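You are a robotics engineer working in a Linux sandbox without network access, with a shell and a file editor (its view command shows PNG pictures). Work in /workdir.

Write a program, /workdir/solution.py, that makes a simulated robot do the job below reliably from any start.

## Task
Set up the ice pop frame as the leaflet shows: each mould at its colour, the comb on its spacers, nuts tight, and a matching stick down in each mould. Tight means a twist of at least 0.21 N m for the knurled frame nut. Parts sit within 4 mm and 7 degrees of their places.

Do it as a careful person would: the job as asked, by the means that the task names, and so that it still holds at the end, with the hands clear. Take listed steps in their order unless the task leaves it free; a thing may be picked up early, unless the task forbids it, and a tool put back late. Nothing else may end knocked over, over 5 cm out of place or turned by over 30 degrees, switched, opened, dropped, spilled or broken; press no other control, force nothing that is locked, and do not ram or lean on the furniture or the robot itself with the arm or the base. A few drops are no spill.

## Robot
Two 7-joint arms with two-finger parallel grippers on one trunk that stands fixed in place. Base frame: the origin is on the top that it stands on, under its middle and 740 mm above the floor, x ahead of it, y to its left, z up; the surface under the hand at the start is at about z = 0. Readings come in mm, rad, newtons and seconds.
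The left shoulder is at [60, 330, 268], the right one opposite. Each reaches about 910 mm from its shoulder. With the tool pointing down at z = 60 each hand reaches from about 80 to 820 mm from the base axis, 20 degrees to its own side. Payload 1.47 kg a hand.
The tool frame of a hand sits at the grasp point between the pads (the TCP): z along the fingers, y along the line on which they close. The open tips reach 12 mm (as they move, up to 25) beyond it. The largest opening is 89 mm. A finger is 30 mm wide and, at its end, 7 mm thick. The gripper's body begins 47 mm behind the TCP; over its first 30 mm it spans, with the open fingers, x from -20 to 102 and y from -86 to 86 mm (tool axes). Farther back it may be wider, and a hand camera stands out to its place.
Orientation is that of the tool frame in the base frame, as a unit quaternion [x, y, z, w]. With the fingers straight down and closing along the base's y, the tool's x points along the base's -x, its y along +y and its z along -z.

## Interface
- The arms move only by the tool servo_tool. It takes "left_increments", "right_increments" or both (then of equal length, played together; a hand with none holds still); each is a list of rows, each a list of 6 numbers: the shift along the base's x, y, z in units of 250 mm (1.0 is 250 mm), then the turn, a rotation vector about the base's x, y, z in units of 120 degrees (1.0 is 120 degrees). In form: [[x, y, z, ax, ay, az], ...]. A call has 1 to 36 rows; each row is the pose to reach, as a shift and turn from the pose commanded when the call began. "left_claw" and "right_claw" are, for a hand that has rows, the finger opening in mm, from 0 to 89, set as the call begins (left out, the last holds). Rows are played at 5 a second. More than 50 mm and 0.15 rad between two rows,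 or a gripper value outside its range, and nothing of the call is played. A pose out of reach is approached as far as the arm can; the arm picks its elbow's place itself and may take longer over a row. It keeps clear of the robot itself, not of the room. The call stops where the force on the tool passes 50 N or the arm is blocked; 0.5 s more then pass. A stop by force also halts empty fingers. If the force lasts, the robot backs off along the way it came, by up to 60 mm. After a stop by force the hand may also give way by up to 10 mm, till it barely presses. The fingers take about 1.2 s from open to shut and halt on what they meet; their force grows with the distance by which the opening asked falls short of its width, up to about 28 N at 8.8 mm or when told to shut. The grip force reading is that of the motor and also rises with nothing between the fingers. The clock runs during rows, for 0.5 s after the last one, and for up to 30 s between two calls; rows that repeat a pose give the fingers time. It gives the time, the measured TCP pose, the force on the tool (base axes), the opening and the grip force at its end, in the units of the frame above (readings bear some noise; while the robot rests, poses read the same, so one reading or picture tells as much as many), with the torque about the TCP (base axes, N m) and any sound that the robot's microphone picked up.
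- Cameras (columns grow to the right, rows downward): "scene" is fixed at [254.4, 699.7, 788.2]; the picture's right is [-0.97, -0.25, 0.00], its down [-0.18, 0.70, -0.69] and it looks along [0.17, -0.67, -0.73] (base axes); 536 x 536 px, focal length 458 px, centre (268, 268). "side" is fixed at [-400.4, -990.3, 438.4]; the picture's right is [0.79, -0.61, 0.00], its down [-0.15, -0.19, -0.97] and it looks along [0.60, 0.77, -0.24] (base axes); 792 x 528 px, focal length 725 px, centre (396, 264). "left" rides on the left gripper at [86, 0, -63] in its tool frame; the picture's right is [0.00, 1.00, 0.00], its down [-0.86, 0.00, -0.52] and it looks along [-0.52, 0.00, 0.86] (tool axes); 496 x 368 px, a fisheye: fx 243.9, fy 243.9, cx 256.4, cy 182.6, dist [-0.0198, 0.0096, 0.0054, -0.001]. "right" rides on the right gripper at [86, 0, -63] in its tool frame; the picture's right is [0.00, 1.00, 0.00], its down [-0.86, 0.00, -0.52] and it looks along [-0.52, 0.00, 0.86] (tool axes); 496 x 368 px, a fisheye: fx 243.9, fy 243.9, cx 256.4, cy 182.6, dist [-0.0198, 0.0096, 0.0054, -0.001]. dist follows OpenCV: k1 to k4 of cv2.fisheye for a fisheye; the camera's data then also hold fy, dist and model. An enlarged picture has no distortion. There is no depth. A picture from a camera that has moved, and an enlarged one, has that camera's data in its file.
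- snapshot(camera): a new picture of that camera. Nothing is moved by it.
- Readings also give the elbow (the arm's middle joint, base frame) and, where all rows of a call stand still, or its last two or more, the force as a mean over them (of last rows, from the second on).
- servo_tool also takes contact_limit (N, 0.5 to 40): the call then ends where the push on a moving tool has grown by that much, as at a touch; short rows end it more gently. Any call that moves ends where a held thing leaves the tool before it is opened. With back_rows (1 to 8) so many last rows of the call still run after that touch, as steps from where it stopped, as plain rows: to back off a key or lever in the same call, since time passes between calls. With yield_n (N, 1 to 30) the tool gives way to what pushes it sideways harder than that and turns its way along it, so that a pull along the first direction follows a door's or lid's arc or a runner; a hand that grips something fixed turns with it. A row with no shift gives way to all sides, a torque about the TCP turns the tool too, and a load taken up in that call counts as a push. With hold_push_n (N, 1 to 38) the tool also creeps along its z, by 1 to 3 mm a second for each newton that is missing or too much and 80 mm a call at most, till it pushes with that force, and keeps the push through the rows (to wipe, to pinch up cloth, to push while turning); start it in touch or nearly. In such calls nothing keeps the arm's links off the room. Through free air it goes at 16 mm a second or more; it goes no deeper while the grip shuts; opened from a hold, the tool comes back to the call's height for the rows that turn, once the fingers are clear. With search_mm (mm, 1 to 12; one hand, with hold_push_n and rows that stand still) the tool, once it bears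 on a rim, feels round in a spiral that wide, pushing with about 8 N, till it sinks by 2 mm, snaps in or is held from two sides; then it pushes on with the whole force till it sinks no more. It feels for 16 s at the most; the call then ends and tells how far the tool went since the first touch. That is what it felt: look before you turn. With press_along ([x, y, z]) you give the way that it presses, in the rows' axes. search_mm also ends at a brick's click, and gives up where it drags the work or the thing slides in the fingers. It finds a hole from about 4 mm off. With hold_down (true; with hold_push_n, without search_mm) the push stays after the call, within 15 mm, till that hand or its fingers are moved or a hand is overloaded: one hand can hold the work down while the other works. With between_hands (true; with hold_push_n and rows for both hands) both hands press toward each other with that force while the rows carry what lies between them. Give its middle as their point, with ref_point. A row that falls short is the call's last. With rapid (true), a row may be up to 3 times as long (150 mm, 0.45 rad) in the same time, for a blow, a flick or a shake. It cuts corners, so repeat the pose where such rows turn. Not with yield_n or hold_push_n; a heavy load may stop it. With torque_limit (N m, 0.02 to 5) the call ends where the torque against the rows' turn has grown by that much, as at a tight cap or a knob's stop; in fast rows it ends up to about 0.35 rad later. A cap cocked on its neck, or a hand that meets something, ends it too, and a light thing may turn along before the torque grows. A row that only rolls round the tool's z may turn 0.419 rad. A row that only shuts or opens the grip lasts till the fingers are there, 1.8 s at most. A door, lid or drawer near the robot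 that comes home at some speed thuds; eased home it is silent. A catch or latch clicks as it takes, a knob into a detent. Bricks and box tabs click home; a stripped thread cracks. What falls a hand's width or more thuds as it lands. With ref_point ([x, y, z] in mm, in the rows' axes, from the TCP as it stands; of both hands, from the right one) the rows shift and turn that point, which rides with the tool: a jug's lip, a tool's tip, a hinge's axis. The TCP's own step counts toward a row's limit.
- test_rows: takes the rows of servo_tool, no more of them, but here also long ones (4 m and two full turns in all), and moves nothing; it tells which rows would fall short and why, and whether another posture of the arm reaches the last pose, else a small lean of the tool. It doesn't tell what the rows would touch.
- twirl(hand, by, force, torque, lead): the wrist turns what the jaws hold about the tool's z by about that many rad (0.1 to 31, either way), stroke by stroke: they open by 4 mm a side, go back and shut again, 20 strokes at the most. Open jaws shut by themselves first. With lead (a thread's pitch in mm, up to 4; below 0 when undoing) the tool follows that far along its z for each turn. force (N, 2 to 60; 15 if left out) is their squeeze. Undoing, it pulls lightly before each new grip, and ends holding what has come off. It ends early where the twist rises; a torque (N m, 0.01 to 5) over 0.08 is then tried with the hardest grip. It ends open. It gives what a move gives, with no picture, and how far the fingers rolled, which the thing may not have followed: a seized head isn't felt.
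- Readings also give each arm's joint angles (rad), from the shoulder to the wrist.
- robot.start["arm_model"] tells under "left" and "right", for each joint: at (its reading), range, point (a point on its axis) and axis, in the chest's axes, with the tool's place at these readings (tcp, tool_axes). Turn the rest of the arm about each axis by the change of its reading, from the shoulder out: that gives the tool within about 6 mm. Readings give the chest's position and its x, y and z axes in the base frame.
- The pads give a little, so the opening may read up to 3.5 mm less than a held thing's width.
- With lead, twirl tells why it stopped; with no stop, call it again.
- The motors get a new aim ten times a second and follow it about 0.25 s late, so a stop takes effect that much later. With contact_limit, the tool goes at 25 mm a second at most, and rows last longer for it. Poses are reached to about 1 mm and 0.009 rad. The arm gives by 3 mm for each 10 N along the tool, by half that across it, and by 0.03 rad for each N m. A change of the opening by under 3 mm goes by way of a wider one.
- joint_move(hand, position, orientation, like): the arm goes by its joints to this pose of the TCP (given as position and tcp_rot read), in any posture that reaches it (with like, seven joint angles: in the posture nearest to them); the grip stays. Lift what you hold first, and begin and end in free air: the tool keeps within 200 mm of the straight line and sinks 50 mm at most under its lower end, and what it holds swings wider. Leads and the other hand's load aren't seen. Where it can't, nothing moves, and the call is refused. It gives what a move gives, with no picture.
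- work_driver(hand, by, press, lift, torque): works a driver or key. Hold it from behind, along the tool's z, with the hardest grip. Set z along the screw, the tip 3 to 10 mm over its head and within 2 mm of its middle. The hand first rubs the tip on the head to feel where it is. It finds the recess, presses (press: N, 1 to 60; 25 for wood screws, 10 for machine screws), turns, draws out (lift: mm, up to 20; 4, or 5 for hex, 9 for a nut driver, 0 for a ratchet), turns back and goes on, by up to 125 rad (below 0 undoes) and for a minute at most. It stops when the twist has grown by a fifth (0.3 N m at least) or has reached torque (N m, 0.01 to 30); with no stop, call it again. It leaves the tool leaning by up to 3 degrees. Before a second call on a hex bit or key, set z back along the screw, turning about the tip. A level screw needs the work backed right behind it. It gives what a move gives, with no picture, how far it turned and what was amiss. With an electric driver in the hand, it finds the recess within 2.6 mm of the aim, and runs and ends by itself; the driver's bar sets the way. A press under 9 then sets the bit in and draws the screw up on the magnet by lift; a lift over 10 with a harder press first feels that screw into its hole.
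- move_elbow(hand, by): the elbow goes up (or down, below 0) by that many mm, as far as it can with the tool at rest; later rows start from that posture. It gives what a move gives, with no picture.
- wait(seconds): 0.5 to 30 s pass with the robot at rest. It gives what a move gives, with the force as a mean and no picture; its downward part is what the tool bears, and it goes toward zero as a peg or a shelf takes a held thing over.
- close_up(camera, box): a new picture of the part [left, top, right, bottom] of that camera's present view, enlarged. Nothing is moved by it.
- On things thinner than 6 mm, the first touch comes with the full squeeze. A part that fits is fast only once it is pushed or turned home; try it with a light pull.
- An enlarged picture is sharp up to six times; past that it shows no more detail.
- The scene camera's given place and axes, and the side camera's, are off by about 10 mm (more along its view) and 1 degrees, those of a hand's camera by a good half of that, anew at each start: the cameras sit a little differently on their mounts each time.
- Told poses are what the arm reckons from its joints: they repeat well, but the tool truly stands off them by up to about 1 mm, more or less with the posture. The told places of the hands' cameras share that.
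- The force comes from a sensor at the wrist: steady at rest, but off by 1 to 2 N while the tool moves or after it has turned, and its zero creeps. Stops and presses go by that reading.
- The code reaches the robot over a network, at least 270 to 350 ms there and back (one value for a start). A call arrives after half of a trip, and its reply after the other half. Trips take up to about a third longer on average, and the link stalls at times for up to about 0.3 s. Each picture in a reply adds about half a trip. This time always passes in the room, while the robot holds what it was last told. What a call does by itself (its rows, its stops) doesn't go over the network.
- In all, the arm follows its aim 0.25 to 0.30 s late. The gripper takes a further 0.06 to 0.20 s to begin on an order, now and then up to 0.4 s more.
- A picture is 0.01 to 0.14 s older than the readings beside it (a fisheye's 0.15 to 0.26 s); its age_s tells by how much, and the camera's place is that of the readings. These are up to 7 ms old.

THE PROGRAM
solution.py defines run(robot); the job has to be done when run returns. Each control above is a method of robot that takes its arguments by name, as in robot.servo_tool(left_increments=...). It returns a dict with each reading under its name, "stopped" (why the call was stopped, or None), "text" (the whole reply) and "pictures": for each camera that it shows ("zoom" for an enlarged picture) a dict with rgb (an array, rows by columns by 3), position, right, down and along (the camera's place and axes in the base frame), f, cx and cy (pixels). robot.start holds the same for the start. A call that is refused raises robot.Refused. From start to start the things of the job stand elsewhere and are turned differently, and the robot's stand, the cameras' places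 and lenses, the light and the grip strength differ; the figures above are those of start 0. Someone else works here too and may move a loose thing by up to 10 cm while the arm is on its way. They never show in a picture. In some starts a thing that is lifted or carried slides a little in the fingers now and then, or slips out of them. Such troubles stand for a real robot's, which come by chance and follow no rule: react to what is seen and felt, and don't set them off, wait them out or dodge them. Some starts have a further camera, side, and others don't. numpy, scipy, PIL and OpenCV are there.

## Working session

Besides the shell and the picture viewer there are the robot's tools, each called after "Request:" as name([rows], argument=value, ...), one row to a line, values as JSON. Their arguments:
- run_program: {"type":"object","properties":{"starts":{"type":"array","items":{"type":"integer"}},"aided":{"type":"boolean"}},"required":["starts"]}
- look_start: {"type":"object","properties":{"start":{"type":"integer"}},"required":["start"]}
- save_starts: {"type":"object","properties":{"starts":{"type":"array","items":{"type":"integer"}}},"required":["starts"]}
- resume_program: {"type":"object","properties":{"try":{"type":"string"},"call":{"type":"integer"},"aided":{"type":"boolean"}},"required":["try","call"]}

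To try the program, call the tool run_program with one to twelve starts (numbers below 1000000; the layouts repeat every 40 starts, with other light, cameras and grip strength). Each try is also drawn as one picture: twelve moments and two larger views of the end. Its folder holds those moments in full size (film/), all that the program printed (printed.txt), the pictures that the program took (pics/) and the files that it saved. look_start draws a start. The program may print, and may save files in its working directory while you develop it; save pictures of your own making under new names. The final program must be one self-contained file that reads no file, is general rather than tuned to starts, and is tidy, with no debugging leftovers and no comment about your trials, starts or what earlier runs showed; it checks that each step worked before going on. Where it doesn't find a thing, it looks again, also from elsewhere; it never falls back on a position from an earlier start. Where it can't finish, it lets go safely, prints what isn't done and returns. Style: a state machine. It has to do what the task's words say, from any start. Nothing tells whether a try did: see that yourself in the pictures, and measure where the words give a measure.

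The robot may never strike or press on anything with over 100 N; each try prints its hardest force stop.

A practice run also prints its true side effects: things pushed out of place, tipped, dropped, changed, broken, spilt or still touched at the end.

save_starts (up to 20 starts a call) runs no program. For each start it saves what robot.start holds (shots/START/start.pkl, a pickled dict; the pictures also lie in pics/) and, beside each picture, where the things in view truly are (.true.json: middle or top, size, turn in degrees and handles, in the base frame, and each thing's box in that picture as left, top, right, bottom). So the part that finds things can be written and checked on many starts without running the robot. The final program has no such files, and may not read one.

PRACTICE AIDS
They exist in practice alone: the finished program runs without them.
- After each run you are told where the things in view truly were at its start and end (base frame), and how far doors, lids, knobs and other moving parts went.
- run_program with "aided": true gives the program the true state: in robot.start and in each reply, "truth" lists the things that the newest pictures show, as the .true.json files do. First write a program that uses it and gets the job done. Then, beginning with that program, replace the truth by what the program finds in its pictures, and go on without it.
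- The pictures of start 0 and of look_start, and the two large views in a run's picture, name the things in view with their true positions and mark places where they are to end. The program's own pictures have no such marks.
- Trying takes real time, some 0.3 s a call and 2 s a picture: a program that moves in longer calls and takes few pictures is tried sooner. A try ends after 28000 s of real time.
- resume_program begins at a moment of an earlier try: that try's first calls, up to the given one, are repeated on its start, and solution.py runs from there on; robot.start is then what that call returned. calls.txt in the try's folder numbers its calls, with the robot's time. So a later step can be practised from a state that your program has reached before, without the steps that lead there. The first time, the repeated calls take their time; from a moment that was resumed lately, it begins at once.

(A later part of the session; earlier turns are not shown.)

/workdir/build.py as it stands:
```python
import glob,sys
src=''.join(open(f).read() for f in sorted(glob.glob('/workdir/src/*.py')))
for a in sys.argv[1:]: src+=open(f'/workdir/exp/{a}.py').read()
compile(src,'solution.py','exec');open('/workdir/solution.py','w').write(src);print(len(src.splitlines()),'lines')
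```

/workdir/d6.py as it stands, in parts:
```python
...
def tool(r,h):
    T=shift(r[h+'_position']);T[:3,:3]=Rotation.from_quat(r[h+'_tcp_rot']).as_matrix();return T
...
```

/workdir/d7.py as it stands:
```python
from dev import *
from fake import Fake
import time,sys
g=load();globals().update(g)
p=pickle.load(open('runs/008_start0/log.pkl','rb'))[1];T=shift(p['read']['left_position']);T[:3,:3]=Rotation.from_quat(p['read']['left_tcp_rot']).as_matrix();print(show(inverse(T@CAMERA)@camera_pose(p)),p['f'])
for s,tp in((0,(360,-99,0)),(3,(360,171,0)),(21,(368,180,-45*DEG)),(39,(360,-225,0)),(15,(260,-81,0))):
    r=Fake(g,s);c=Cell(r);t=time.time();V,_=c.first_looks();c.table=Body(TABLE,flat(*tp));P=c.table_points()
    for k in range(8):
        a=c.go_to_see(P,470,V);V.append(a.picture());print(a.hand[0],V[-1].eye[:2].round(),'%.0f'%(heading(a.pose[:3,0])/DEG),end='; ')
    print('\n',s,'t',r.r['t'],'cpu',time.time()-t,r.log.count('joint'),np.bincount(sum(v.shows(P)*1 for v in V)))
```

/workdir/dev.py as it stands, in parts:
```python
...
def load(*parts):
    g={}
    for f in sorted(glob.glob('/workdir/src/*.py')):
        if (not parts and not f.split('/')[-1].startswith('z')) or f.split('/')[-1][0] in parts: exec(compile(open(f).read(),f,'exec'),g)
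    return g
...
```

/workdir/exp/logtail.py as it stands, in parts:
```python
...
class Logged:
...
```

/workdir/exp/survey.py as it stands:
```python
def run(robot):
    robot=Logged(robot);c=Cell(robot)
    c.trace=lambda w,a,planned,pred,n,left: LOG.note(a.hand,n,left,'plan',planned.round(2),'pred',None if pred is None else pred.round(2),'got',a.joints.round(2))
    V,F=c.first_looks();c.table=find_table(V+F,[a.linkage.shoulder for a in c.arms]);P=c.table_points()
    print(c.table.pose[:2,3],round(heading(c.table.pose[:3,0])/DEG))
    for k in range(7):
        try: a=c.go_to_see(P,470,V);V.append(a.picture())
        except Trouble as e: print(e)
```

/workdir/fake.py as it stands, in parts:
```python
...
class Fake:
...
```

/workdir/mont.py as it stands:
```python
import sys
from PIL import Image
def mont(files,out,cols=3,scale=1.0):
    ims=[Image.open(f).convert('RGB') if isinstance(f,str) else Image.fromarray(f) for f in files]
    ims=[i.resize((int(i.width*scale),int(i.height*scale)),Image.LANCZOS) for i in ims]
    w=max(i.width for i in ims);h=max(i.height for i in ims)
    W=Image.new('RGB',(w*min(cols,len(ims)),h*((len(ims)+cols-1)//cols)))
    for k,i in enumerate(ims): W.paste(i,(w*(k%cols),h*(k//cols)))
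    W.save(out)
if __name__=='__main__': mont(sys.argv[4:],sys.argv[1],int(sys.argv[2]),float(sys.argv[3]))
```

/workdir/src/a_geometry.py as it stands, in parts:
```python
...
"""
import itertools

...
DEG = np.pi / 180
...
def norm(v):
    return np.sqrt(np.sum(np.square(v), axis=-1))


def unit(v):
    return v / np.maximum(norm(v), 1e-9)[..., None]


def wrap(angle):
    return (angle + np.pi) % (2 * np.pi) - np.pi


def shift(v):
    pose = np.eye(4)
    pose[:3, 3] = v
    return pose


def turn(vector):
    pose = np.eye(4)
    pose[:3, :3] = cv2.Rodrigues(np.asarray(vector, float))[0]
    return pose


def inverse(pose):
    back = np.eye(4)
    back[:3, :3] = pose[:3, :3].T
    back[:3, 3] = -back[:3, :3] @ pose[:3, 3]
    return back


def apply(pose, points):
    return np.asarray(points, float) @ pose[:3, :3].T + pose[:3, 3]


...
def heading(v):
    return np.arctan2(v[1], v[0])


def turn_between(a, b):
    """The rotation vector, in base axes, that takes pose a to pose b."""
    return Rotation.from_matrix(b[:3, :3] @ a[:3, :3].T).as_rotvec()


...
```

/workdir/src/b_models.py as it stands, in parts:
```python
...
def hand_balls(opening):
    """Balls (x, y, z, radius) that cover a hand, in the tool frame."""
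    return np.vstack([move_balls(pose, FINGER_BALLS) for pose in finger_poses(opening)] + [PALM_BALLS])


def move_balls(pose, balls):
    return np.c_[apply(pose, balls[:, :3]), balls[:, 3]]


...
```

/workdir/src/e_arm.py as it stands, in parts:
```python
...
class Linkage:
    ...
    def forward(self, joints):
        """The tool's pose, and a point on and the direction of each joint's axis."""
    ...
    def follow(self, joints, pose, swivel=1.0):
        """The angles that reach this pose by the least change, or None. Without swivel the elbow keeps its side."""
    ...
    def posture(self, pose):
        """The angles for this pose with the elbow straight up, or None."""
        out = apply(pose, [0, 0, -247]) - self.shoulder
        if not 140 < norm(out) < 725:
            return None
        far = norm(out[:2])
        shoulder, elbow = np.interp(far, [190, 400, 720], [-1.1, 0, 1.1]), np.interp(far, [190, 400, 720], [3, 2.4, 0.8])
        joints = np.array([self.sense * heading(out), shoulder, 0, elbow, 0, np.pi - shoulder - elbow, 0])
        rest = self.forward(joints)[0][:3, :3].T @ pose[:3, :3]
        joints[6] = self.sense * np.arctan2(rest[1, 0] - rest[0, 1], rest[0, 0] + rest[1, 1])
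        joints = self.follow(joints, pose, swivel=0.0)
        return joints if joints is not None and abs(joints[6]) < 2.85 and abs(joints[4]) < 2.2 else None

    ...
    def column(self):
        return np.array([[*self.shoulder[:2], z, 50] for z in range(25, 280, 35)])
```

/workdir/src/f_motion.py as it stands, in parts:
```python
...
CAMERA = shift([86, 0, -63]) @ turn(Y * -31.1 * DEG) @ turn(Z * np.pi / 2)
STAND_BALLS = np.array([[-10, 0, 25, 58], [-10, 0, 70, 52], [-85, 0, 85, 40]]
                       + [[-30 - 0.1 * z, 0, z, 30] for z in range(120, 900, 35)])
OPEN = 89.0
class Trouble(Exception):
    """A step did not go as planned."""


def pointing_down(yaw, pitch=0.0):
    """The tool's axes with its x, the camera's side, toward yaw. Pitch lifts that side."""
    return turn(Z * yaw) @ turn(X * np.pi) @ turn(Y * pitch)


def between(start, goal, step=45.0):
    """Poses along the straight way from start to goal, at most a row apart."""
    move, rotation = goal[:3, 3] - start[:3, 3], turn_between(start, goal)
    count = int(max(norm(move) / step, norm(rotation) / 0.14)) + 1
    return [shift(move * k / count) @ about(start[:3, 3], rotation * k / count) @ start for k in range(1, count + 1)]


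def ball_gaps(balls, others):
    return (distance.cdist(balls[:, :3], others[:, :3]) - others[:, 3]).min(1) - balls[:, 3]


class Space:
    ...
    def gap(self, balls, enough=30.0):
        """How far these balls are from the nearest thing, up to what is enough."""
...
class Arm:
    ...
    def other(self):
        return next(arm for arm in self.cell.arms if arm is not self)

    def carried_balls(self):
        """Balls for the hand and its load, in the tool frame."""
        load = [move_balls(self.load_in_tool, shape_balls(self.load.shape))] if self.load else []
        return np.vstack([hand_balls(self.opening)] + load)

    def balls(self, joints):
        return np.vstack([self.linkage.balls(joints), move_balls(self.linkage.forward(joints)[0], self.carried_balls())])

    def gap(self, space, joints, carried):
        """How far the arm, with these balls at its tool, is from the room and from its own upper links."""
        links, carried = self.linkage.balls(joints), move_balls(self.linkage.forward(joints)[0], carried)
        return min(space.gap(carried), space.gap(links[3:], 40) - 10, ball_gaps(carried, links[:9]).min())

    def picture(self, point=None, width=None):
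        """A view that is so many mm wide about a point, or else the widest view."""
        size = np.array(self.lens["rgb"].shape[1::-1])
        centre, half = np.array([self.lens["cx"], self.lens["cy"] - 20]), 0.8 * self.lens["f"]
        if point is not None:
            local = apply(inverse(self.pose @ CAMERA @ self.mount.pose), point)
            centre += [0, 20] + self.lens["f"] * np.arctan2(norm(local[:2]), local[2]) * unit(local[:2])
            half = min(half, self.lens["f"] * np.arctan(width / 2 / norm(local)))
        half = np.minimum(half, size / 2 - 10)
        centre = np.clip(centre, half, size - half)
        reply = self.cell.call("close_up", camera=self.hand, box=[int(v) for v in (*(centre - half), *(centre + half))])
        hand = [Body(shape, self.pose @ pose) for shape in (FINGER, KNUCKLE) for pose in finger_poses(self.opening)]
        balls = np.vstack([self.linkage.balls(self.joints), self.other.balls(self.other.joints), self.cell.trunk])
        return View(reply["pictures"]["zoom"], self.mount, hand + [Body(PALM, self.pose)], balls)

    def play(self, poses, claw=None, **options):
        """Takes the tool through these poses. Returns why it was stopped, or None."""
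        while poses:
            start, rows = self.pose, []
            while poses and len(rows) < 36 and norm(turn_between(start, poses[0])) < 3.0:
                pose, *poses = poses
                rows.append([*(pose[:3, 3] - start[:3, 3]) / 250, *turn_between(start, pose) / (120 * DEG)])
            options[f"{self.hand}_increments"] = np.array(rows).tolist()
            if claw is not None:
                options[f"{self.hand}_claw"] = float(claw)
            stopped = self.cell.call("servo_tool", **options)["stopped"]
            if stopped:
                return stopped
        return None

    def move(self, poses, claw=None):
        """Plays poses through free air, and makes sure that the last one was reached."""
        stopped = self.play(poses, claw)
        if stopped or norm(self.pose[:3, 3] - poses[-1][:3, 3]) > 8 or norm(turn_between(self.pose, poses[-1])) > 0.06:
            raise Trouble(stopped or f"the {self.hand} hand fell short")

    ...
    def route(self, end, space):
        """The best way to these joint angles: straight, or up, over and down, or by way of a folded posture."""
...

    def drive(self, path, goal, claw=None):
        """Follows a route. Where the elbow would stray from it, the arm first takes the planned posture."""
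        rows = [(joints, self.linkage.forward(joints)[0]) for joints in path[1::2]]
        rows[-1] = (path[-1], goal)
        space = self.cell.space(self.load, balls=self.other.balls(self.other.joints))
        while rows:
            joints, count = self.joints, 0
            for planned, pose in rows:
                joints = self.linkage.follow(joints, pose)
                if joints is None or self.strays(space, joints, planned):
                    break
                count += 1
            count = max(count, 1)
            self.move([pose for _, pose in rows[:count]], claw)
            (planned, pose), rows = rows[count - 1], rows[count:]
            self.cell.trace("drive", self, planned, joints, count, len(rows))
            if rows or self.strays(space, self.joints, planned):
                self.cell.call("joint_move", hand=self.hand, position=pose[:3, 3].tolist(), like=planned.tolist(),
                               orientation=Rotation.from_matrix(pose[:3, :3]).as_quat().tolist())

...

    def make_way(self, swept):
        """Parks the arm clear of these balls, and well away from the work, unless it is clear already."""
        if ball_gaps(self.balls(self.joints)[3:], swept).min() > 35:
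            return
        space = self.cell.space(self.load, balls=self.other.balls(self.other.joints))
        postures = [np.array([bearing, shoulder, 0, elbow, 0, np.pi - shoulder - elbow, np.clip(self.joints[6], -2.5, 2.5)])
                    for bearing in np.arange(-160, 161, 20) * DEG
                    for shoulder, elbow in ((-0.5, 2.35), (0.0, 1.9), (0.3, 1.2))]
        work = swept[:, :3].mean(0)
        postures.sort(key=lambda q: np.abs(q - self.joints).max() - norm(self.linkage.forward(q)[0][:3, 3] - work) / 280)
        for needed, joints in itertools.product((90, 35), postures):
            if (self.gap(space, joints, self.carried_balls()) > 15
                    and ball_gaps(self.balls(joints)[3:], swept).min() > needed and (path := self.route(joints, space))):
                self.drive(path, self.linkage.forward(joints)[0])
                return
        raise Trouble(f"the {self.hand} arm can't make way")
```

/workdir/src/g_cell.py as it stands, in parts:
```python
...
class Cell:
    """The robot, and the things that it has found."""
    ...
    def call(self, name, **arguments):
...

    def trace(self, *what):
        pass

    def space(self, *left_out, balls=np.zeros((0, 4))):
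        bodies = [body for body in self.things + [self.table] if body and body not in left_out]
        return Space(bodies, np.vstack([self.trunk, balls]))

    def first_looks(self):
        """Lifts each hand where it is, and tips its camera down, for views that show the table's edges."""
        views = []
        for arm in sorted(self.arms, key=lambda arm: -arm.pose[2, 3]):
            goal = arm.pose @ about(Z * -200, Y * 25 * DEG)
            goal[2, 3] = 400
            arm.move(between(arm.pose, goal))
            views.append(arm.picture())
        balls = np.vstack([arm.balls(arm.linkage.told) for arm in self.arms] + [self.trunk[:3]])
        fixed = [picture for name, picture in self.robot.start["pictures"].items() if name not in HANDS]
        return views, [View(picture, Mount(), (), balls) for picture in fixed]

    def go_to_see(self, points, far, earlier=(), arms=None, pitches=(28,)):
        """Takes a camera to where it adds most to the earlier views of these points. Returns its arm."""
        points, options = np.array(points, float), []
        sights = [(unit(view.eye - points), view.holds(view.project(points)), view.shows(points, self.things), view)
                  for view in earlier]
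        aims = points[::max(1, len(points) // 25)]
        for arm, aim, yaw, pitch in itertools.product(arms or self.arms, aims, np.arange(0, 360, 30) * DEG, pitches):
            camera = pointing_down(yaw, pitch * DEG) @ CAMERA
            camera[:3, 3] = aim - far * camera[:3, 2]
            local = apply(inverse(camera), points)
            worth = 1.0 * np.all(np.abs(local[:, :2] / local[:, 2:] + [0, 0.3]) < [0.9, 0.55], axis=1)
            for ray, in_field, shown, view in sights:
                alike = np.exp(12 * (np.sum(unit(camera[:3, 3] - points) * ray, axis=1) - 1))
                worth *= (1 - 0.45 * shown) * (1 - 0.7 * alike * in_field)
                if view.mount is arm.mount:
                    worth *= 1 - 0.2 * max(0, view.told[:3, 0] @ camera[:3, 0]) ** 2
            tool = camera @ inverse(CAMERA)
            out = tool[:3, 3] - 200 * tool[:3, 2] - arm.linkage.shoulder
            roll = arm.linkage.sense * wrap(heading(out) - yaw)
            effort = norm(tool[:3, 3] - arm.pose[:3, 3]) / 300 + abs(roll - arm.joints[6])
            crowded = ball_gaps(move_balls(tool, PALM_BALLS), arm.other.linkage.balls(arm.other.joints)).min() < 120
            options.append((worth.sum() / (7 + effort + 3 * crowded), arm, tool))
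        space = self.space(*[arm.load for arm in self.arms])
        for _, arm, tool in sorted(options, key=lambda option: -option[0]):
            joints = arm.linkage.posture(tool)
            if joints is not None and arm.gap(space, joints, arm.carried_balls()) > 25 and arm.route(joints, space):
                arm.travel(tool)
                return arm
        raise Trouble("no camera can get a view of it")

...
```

View /workdir/runs/010_start33/film.png

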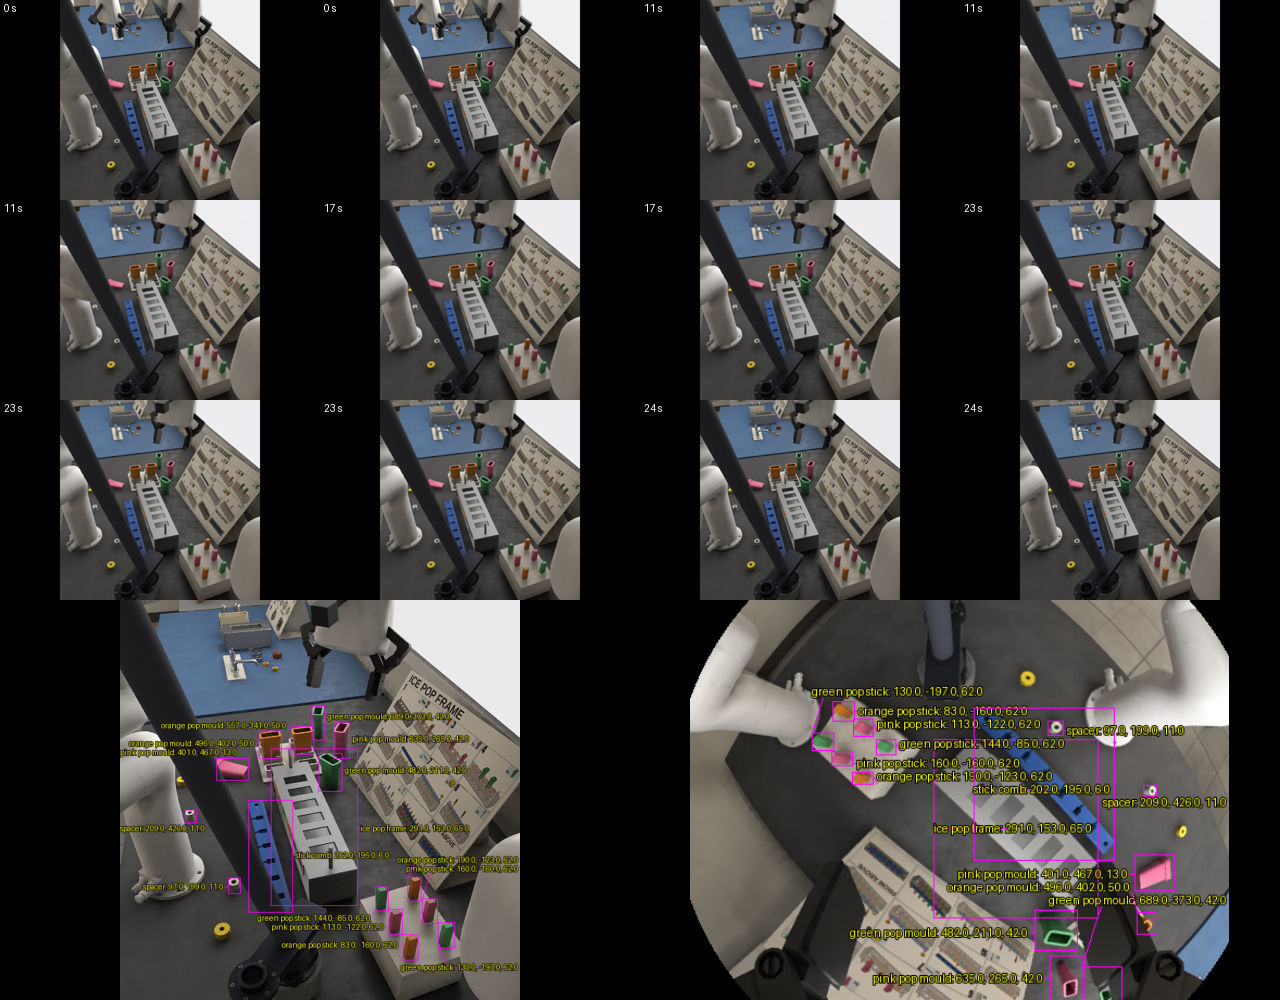

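```bash
cd /workdir && cat > exp/probe.py <<'E'
import re
def run(robot):
    robot=Logged(robot);c=Cell(robot);L,R=c.arms
    def jm(a,T): c.call('joint_move',hand=a.hand,position=T[:3,3].tolist(),orientation=Rotation.from_matrix(T[:3,:3]).as_quat().tolist(),like=a.linkage.posture(T).tolist())
    out=[]
    def probe(tag,a,A,B):
        P=[shift((B-A[:3,3])*k/35)@A for k in range(36)];s=a.pose
        rows=[[*(p[:3,3]-s[:3,3])/250,*turn_between(s,p)/(120*DEG)] for p in P]
        t=c.call('test_rows',**{a.hand+'_increments':np.array(rows).tolist()})['text']
        out.append((tag,a.hand,s,a.joints,a.other.joints,P,t))
    jm(R,shift([330,-560,330])@pointing_down(-40*DEG))
    for yaw in(-150,-90,0,60):
        jm(L,shift([300,130,250])@pointing_down(yaw*DEG))
        for z in(30,200,400,580):
            for x,y in((230,0),(160,160),(-30-.1*z,170)):
                probe(('pole',yaw,z,x,y),L,shift([x,y,z])@pointing_down(yaw*DEG),np.array([-30-.1*z,0,z]))
        for z in(30,200): probe(('othercol',yaw,z),L,shift([200,-130,z])@pointing_down(yaw*DEG),np.array([60,-330,z]))
        for tilt in(0,15,30,45):
            T=turn(np.array([1,1,0])*.7071*tilt*DEG)@pointing_down(yaw*DEG)
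            probe(('owncol',yaw,tilt),L,shift([230,160,30])@T,np.array([60,330,30]))
    jm(R,shift([400,-200,250])@pointing_down(-40*DEG))
    for z in(100,250,400): probe(('otherarm',60,z),L,shift([400,100,z])@pointing_down(60*DEG),np.array([400,-200,z]))
    probe(('far',60,100),L,shift([600,330,100])@pointing_down(60*DEG),np.array([850,330,100]))
    probe(('far',60,200),L,shift([600,330,200])@pointing_down(60*DEG),np.array([850,330,200]))
    pickle.dump(out,open('probe.pkl','wb'))
E
python3 build.py logtail probe
```

```text
1069 lines
```

Request:
run_program(starts=[0])

```text
start 0: the program ran to its end; ended at 42 s after 83 calls; force stops 0; side effects: none; picture: runs/011_start0/film.png
truly, at the start (base frame, mm): ice pop frame middle [396.0, -80.0, 65.0], turned -102.0 degrees; orange pop mould middle [505.0, 233.0, 42.0], turned 9.0 degrees; pink pop mould middle [317.0, 175.0, 50.0], turned -90.0 degrees; green pop mould middle [283.0, 400.0, 13.0], turned -83.0 degrees; orange pop mould middle [317.0, 235.0, 50.0], turned -90.0 degrees; green pop mould middle [403.0, 175.0, 50.0], turned -90.0 degrees; pink pop mould middle [587.0, 281.0, 42.0], turned 158.0 degrees; orange pop stick middle [356.0, -421.0, 62.0], turned -96.0 degrees; pink pop stick middle [421.0, -380.0, 62.0], turned -96.0 degrees; green pop stick middle [416.0, -428.0, 62.0], turned -96.0 degrees; orange pop stick middle [427.0, -332.0, 62.0], turned -96.0 degrees; green pop stick middle [367.0, -326.0, 62.0], turned -96.0 degrees; pink pop stick middle [362.0, -374.0, 62.0], turned -96.0 degrees; stick comb middle [203.0, -82.0, 6.0], turned -86.0 degrees; spacer middle [230.0, 174.0, 11.0], turned -50.0 degrees; spacer middle [274.0, -171.0, 11.0], turned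 -34.0 degrees
truly, at the end (base frame, mm): ice pop frame middle [396.0, -80.0, 65.0], turned -102.0 degrees; orange pop mould middle [505.0, 233.0, 42.0], turned 9.0 degrees; pink pop mould middle [317.0, 175.0, 50.0], turned -90.0 degrees; green pop mould middle [283.0, 400.0, 13.0], turned -83.0 degrees; orange pop mould middle [317.0, 235.0, 50.0], turned -90.0 degrees; green pop mould middle [403.0, 175.0, 50.0], turned -90.0 degrees; pink pop mould middle [587.0, 281.0, 42.0], turned 158.0 degrees; orange pop stick middle [356.0, -421.0, 62.0], turned -96.0 degrees; pink pop stick middle [421.0, -380.0, 62.0], turned -96.0 degrees; green pop stick middle [416.0, -428.0, 62.0], turned -96.0 degrees; orange pop stick middle [427.0, -332.0, 62.0], turned -96.0 degrees; green pop stick middle [367.0, -326.0, 62.0], turned -96.0 degrees; pink pop stick middle [362.0, -374.0, 62.0], turned -96.0 degrees; stick comb middle [203.0, -82.0, 6.0], turned -86.0 degrees; spacer middle [230.0, 174.0, 11.0], turned -50.0 degrees; spacer middle [274.0, -171.0, 11.0], turned -34.0 degrees
```

```bash
cd /workdir && cat > d8.py <<'E'
from dev import *
from fake import Fake
import re
g=load();globals().update(g)
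c=Cell(Fake(g,0));L,R=c.arms
for tag,h,s,q,qo,P,t in pickle.load(open('runs/011_start0/probe.pkl','rb')):
    m=re.search(r'\(row (\d+): ([^;)]*)',t)
    if not m: print(tag,t[:60]);continue
    n=int(m[1])
    if n==1: print(*tag,'first',m[2][-22:]);continue
    for p in between(s,P[0])+P[:n-1]:
        q2=L.linkage.follow(q,p)
        if q2 is None: break
        q=q2
    links=L.linkage.balls(q);hb=move_balls(L.linkage.forward(q)[0],hand_balls(89))
    f=lambda a,b:'%4.0f/%d'%(ball_gaps(a,b).min(),ball_gaps(a,b).argmin())
    B={'pole':STAND_BALLS,'othercol':np.vstack([R.linkage.column(),R.balls(qo)]),'otherarm':R.balls(qo),'owncol':np.vstack([L.linkage.column(),links[:5]]),'far':STAND_BALLS}[tag[0]]
    print(*tag,np.int32(P[n-2][:2,3]),'hand',f(hb,B),'links',f(links[7:],B),'LIM' if q2 is None else '',m[2][-16:], q[3].round(2) if tag[0] in('owncol','far') else '')
print(t[-250:])
E
python3 d8.py
```

```text
pole -150 30 230 0 [79  0] hand  -21/58 links   74/6  the robot's body 
pole -150 30 160 160 [66 82] hand  102/58 links  210/6 LIM the robot's body 
pole -150 30 -33.0 170 [-33 106] hand   91/58 links  182/6 LIM the robot's body 
pole -150 200 230 0 [14  0] hand   -7/58 links   31/6  the robot's body 
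pole -150 200 160 160 [52 77] hand   -2/58 links  101/6  the robot's body 
pole -150 200 -50.0 170 [-50  77] hand   -1/25 links   74/6  the robot's body 
pole -150 400 230 0 [-35   0] hand  -24/61 links   16/6  the robot's body 
pole -150 400 160 160 [15 59] hand  -25/58 links   78/6  the robot's body 
pole -150 400 -70.0 170 [-70  58] hand  -16/26 links   55/6  the robot's body 
pole -150 580 230 0 [-33   0] hand   -5/58 links   43/6  the robot's body 
pole -150 580 160 160 [-24  41] hand  -45/58 links   67/6  the robot's body 
pole -150 580 -88.0 170 [-88  92] hand   12/49 links   92/6  the robot's body 
othercol -150 30 [ 160 -187] hand    7/64 links   71/6  et the other arm 
othercol -150 200 [ 196 -135] hand   24/58 links  137/6  et the other arm 
owncol -150 0 [181 208] hand   94/24 links   20/0 LIM  at the shoulder 3.1
owncol -150 15 [157 232] hand   43/24 links   20/0 LIM  at the shoulder 3.1
owncol -150 30 [152 237] hand   31/6 links   26/0  the robot's body 2.97
owncol -150 45 [147 242] hand   29/6 links   34/0  the robot's body 2.78
pole -90 30 230 0 [117   0] hand   -9/24 links  100/6  the robot's body 
pole -90 30 160 160 [49 68] hand  139/24 links  209/6 LIM the robot's body 
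pole -90 30 -33.0 170 [-33 121] hand  112/6 links  181/6 LIM the robot's body 
pole -90 200 230 0 [62  0] hand    1/24 links   60/6  the robot's body 
pole -90 200 160 160 [10 45] hand    2/6 links   57/6  the robot's body 
pole -90 200 -50.0 170 [-50 126] hand   -9/58 links  123/6  the robot's body 
pole -90 400 230 0 [15  0] hand  -20/24 links   44/6  the robot's body 
pole -90 400 160 160 [-17  36] hand   -8/7 links   45/6  the robot's body 
pole -90 400 -70.0 170 [-70 116] hand  -18/58 links  112/6  the robot's body 
pole -90 580 230 0 [-33   0] hand  -35/22 links   43/6  the robot's body 
pole -90 580 160 160 [-31  36] hand   -7/7 links   60/6  the robot's body 
pole -90 580 -88.0 170 [-88  92] hand  -41/58 links   92/6  the robot's body 
othercol -90 30 [ 164 -181] hand   14/64 links   78/6  et the other arm 
othercol -90 200 [ 180 -158] hand    6/58 links  113/6  et the other arm 
owncol -90 0 [186 203] hand  121/24 links   20/0 LIM  at the shoulder 3.1
owncol -90 15 [142 247] hand   65/0 links   20/0 LIM the robot's body 3.1
owncol -90 30 [142 247] hand   29/0 links   24/0  the robot's body 3.02
owncol -90 45 [137 252] hand   25/0 links   32/0  the robot's body 2.83
pole 0 30 230 0 [72  0] hand   -4/56 links   69/6  the robot's body 
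pole 0 30 160 160 [60 77] hand  152/0 links  210/6 LIM the robot's body 
pole 0 30 -33.0 170 [-33 106] hand  106/0 links  183/6 LIM the robot's body 
pole 0 200 230 0 [30  0] hand    2/56 links   41/6  the robot's body 
pole 0 200 160 160 [10 45] hand    6/56 links   58/6  the robot's body 
pole 0 200 -50.0 170 [-50 106] hand  -10/24 links  103/6  the robot's body 
pole 0 400 230 0 [-18   0] hand  -25/57 links   25/6  the robot's body 
pole 0 400 160 160 [-30  27] hand  -19/57 links   34/6  the robot's body 
pole 0 400 -70.0 170 [-70  92] hand  -19/24 links   88/6  the robot's body 
pole 0 580 230 0 [-33   0] hand  -22/56 links   43/6  the robot's body 
pole 0 580 160 160 [-31  36] hand   -3/56 links   61/6  the robot's body 
pole 0 580 -88.0 170 [-88  92] hand  -22/24 links   92/6  the robot's body 
othercol 0 30 [ 164 -181] hand   14/64 links   77/6  et the other arm 
othercol 0 200 [ 176 -164] hand   14/24 links  107/6  et the other arm 
owncol 0 0 [181 208] hand  121/49 links   20/0 LIM  at the shoulder 3.1
owncol 0 15 [147 242] hand   65/31 links   20/0 LIM the robot's body 3.1
owncol 0 30 [147 242] hand   35/31 links   25/0  the robot's body 3.0
owncol 0 45 [142 247] hand   32/31 links   33/0  the robot's body 2.81
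pole 60 30 230 0 [102   0] hand   -0/49 links   89/6  the robot's body 
pole 60 30 160 160 [38 59] hand  159/56 links  208/6 LIM the robot's body 
pole 60 30 -33.0 170 first  (1 is at the shoulder
pole 60 200 230 0 [46  0] hand   12/49 links   49/6  the robot's body 
pole 60 200 160 160 [10 45] hand    2/56 links   57/6  the robot's body 
pole 60 200 -50.0 170 [-50  72] hand   -9/56 links   68/6  the robot's body 
pole 60 400 230 0 [-10   0] hand  -14/32 links   28/6  the robot's body 
pole 60 400 160 160 [-43  18] hand  -28/61 links   21/6  the robot's body 
pole 60 400 -70.0 170 [-70  68] hand  -13/57 links   64/6  the robot's body 
pole 60 580 230 0 [-33   0] hand  -17/32 links   43/6  the robot's body 
pole 60 580 160 160 [-31  36] hand   -1/56 links   60/6  the robot's body 
pole 60 580 -88.0 170 [-88  92] hand   11/56 links   92/6  the robot's body 
othercol 60 30 [ 164 -181] hand   14/64 links   78/6  et the other arm 
othercol 60 200 [ 176 -164] hand   23/56 links  108/6  et the other arm 
owncol 60 0 [181 208] hand   94/49 links   20/0 LIM  at the shoulder 3.1
owncol 60 15 [157 232] hand   43/49 links   20/0 LIM  at the shoulder 3.1
owncol 60 30 [152 237] hand   31/25 links   26/0  the robot's body 2.97
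owncol 60 45 [147 242] hand   29/25 links   34/0  the robot's body 2.78
otherarm 60 100 [ 400 -114] hand    0/62 links   56/6  et the other arm 
otherarm 60 250 [ 400 -122] hand  -18/57 links   54/6  et the other arm 
otherarm 60 400 [ 400 -105] hand    0/56 links  130/6  et the other arm 
far 60 100 [778 330] hand  747/49 links  517/0 LIM arm is stretched 0.72
far 60 200 [757 330] hand  745/49 links  495/0 LIM arm is stretched 0.73
left hand would fall short: row 24, 25, 26, 27, 28, 29, 30, 31, 32, 33, 34, 35, 36 (row 24: the arm is stretched; short by 5.0 mm and 0.0 rad; no clear posture reaches the last pose from here)
```

```bash
cd /workdir && python3 - <<'E'
s=open('src/e_arm.py').read()
s=s.replace("return np.array([[*self.shoulder[:2], z, 50] for z in range(25, 280, 35)])","return np.array([[*self.shoulder[:2], z, max(50, 66 - z / 9)] for z in range(0, 280, 30)])")
s=s.replace("abs(joints[6]) < 2.85 and abs(joints[4]) < 2.2 else","np.all(np.abs(joints[4:]) < [2.2, 2.45, 2.85]) else")
open('src/e_arm.py','w').write(s)

s=open('src/f_motion.py').read()
s=s.replace("[[-30 - 0.1 * z, 0, z, 30] for z in range(120, 900, 35)]","[[-22 - 0.135 * z, 0, z, 27] for z in range(120, 1000, 30)]")
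i=s.index('    def picture(');j=s.index('        reply = self.cell.call("close_up"')
s=s[:i]+'''    def picture(self, point=None, width=None, slope=1.0):
        """A view that is so many mm wide about a point, or else a wide one whose borders lie at that slope."""
        size, f = np.array(self.lens["rgb"].shape[1::-1]), self.lens["f"]
        centre = np.array([self.lens["cx"], 0.0])
        if point is not None:
            local = apply(inverse(self.pose @ CAMERA @ self.mount.pose), point)
            centre += [0, self.lens["cy"]] + f * np.arctan2(norm(local[:2]), local[2]) * unit(local[:2])
            slope = min(slope, width / 2 / norm(local))
        half = min(f * np.arctan(np.sqrt(2) * slope) / np.sqrt(2), size[1] / 2)
        centre = np.clip(centre, half, size - half)
'''+s[j:]
i=s.index('    def play(');j=s.index('    def move(')
s=s[:i]+'''    def rows(self, poses):
        start = self.pose
        rows = [[*(pose[:3, 3] - start[:3, 3]) / 250, *turn_between(start, pose) / (120 * DEG)] for pose in poses]
        return {f"{self.hand}_increments": np.array(rows).tolist()}

    def one_call(self, poses):
        """As many of these poses as one call can take."""
        start = self.pose
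        return list(itertools.takewhile(lambda pose: norm(turn_between(start, pose)) < 3.0, poses[:34]))

    def play(self, poses, claw=None, **options):
        """Takes the tool through these poses. Returns why it was stopped, or None."""
        if claw is not None:
            options[f"{self.hand}_claw"] = float(claw)
        return self.cell.call("servo_tool", **self.rows(poses), **options)["stopped"]

    def confirm(self, poses):
        verdict = self.cell.call("test_rows", **self.rows(poses))["text"]
        if "fall short" in verdict:
            raise NoWay(verdict)

'''+s[j:]
s=s.replace('''    """A step did not go as planned."""
''','''    """A step did not go as planned."""


class NoWay(Trouble):
    """An arm can't get to a pose."""
''')
i=s.index('    def drive(');j=s.index('    def make_way(')
s=s[:i]+'''    def drive(self, path, goal, claw=None, onward=()):
        """Follows a route. Where the elbow would stray too far from it, the arm first takes the planned posture."""
        rows = [(joints, self.linkage.forward(joints)[0]) for joints in path[1:-1:2]] + [(path[-1], goal)]
        space = self.cell.space(self.load, balls=self.other.balls(self.other.joints))
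        while rows:
            usable = max(1, self.rows_in_posture(space, rows))
            poses = self.one_call([pose for _, pose in rows[:usable]])
            if len(poses) > 3:
                self.confirm(poses)
            self.move(poses, claw)
            planned, rows = rows[len(poses) - 1][0], rows[len(poses):]
            ahead = rows[:6] or [(self.linkage.follow(planned, pose, swivel=0.0), pose) for pose in onward]
            if self.rows_in_posture(space, ahead) < len(ahead):
                self.cell.call("joint_move", hand=self.hand, position=poses[-1][:3, 3].tolist(), like=planned.tolist(),
                               orientation=Rotation.from_matrix(poses[-1][:3, :3]).as_quat().tolist())
        if onward:
            self.confirm(onward)

    def rows_in_posture(self, space, rows):
        """How many of these rows the arm can take with its links close enough to the planned ones."""
        joints = self.joints
        for count, (planned, pose) in enumerate(rows):
            joints = self.linkage.follow(joints, pose)
            if joints is None or planned is None:
                return count
            links = self.linkage.balls(joints)[3:]
            off = norm(links - self.linkage.balls(planned)[3:]).max()
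            if off > 230 or (off > 30 and space.gap(links) < 22):
                return count
        return len(rows)

    def travel(self, goal, claw=None, onward=()):
        """Goes to a pose in free air, from which the onward poses can be reached. The other arm makes way."""
        end = self.linkage.posture(goal)
        path = None if end is None else self.route(end, self.cell.space(self.load))
        if not path:
            raise NoWay(f"no free way for the {self.hand} arm")
        postures = path[::-2] + [self.linkage.follow(end, pose) for pose in onward]
        self.other.make_way(np.vstack([self.balls(joints) for joints in postures if joints is not None]))
        self.drive(path, goal, claw, onward)

'''+s[j:]
s=s.replace('''raise Trouble(f"the {self.hand} arm can't make way")''','''raise NoWay(f"the {self.hand} arm can't make way")''')
s=s.replace('''        return min(space.gap(carried), space.gap(links[3:], 40) - 10, ball_gaps(carried, links[:9]).min())''','''        folded = min(ball_gaps(carried, links[:9]).min() - 15, 200 * (2.62 - joints[5]))
        return min(space.gap(carried), space.gap(links[3:], 40) - 10, folded)''')
s=s.replace("swept).min() > 35:","swept).min() > 45:").replace("product((90, 35)","product((100, 45)")
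open('src/f_motion.py','w').write(s)

s=open('src/g_cell.py').read()
s=s.replace('''    def trace(self, *what):
        pass

''','')
s=s.replace("np.vstack([self.trunk, balls]))","np.vstack([self.trunk, balls]) + [0, 0, 0, 12])")
s=s.replace("views.append(arm.picture())","views.append(arm.picture(slope=1.4))")
s=s.replace('''            roll = arm.linkage.sense * wrap(heading(out) - yaw)
            effort = norm(tool[:3, 3] - arm.pose[:3, 3]) / 300 + abs(roll - arm.joints[6])
''','''            effort = arm.effort(tool)
''').replace("            out = tool[:3, 3] - 200 * tool[:3, 2] - arm.linkage.shoulder\n","")
s=s.replace('''            if joints is not None and arm.gap(space, joints, arm.carried_balls()) > 25 and arm.route(joints, space):
                arm.travel(tool)
                return arm
''','''            if joints is not None and arm.gap(space, joints, arm.carried_balls()) > 25:
                with contextlib.suppress(NoWay):
                    arm.travel(tool)
                    return arm
''')
open('src/g_cell.py','w').write(s)
s=open('src/f_motion.py').read()
s=s.replace('''    def picture(''','''    def swing(self, pose):
        """The bearing of the wrist from the shoulder, and the heading of the camera's side, for a pose."""
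        bearing = heading(pose[:3, 3] - 250 * pose[:3, 2] - self.linkage.shoulder)
        return np.array([bearing, bearing + wrap(heading(pose[:3, 1]) + np.pi / 2 - bearing)])

    def effort(self, goal, start=None):
        """About how many seconds a move to this pose takes; more where the arm would reach backward."""
        start = self.pose if start is None else start
        swing = self.swing(goal)
        seconds = max(*np.abs(swing - self.swing(start)) * [2.2, 1.5], norm(goal[:3, 3] - start[:3, 3]) / 200)
        return seconds + 6 * max(0, abs(swing[0]) - 1.4)

    def picture(''')
open('src/f_motion.py','w').write(s)
s=open('src/a_geometry.py').read()
s=s.replace("import itertools","import contextlib\nimport itertools")
open('src/a_geometry.py','w').write(s)
s=open('exp/survey.py').read()
s='\n'.join(l for l in s.split('\n') if 'c.trace' not in l)
open('exp/survey.py','w').write(s)
E
sed -i 's/range(8)/range(7)/' d7.py; python3 d7.py; python3 build.py logtail survey
```

```text
(-0.2 0.7 -0.3 | 0.21 0.04 0.02) 172.1
1078 linesTraceback (most recent call last):
  File "/workdir/d7.py", line 9, in <module>
    a=c.go_to_see(P,470,V);V.append(a.picture());print(a.hand[0],V[-1].eye[:2].round(),'%.0f'%(heading(a.pose[:3,0])/DEG),end='; ')
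  File "/workdir/src/g_cell.py", line 68, in go_to_see
    arm.travel(tool)
    ~~~~~~~~~~^^^^^^
  File "/workdir/src/f_motion.py", line 245, in travel
    self.drive(path, goal, claw, onward)
    ~~~~~~~~~~^^^^^^^^^^^^^^^^^^^^^^^^^^
  File "/workdir/src/f_motion.py", line 214, in drive
    self.confirm(poses)
    ~~~~~~~~~~~~^^^^^^^
  File "/workdir/src/f_motion.py", line 152, in confirm
    verdict = self.cell.call("test_rows", **self.rows(poses))["text"]
              ~~~~~~~~~~~~~~^^^^^^^^^^^^^^^^^^^^^^^^^^^^^^^^^
  File "/workdir/src/g_cell.py", line 18, in call
    reply = getattr(self.robot, name)(**arguments)
            ~~~~~~~^^^^^^^^^^^^^^^^^^
AttributeError: 'Fake' object has no attribute 'test_rows'
```

```bash
cd /workdir && cat >> fake.py <<'E'
    def test_rows(s,**k): return s.out('test',.4,text='every row is in reach')
E
python3 d7.py
```

```text
(-0.2 0.7 -0.3 | 0.21 0.04 0.02) 172.1
l [360. 329.] -90; r [ 561. -505.] -120; l [586. 472.] -60; r [ 240. -540.] 30; r [ 134. -252.] 120; l [596.  18.] 30; l [ 53. 482.] -150; 
 0 t 41.99999999999999 cpu 2.1972782611846924 1 [ 7  4 18 32 65 42 26  4]
r [ 360. -327.] 90; l [490. 577.] 120; r [ 561. -191.] 120; l [230. 673.] -60; l [ 62. 254.] -120; r [  50. -213.] -180; l [596. 288.] 30; 
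 3 t 46.300000000000004 cpu 2.1290953159332275 2 [ 7  4 13 25 62 55 26  5  1]
l [529. 275.] 120; r [ 174. -105.] -150; l [702. 523.] 60; r [ 261. -320.] 60; l [ 81. 186.] -120; l [410. 691.] -30; r [ -28. -190.] 180; 
 21 t 43.4 cpu 2.171308994293213 1 [ 6  1 18 33 39 39 41 11]
l [490. 137.] -120; r [ 302. -491.] -60; l [230. 277.] -60; r [ 490. -352.] -120; r [ 373. -727.] 60; r [  53. -108.] 150; l [561. 346.] -120; 
 39 t 49.599999999999994 cpu 2.273310422897339 3 [ 8  0  8 40 63 52 24  2]
l [260. 347.] -90; r [ 318. -417.] -120; l [ 24. 220.] -150; l [ 92. -46.] 180; r [ 558. -278.] -60; l [461. 490.] -120; r [ -47. -452.] 150; 
 15 t 35.199999999999996 cpu 2.103560209274292 0 [ 7  6 19 45 57 44 18  2]
```

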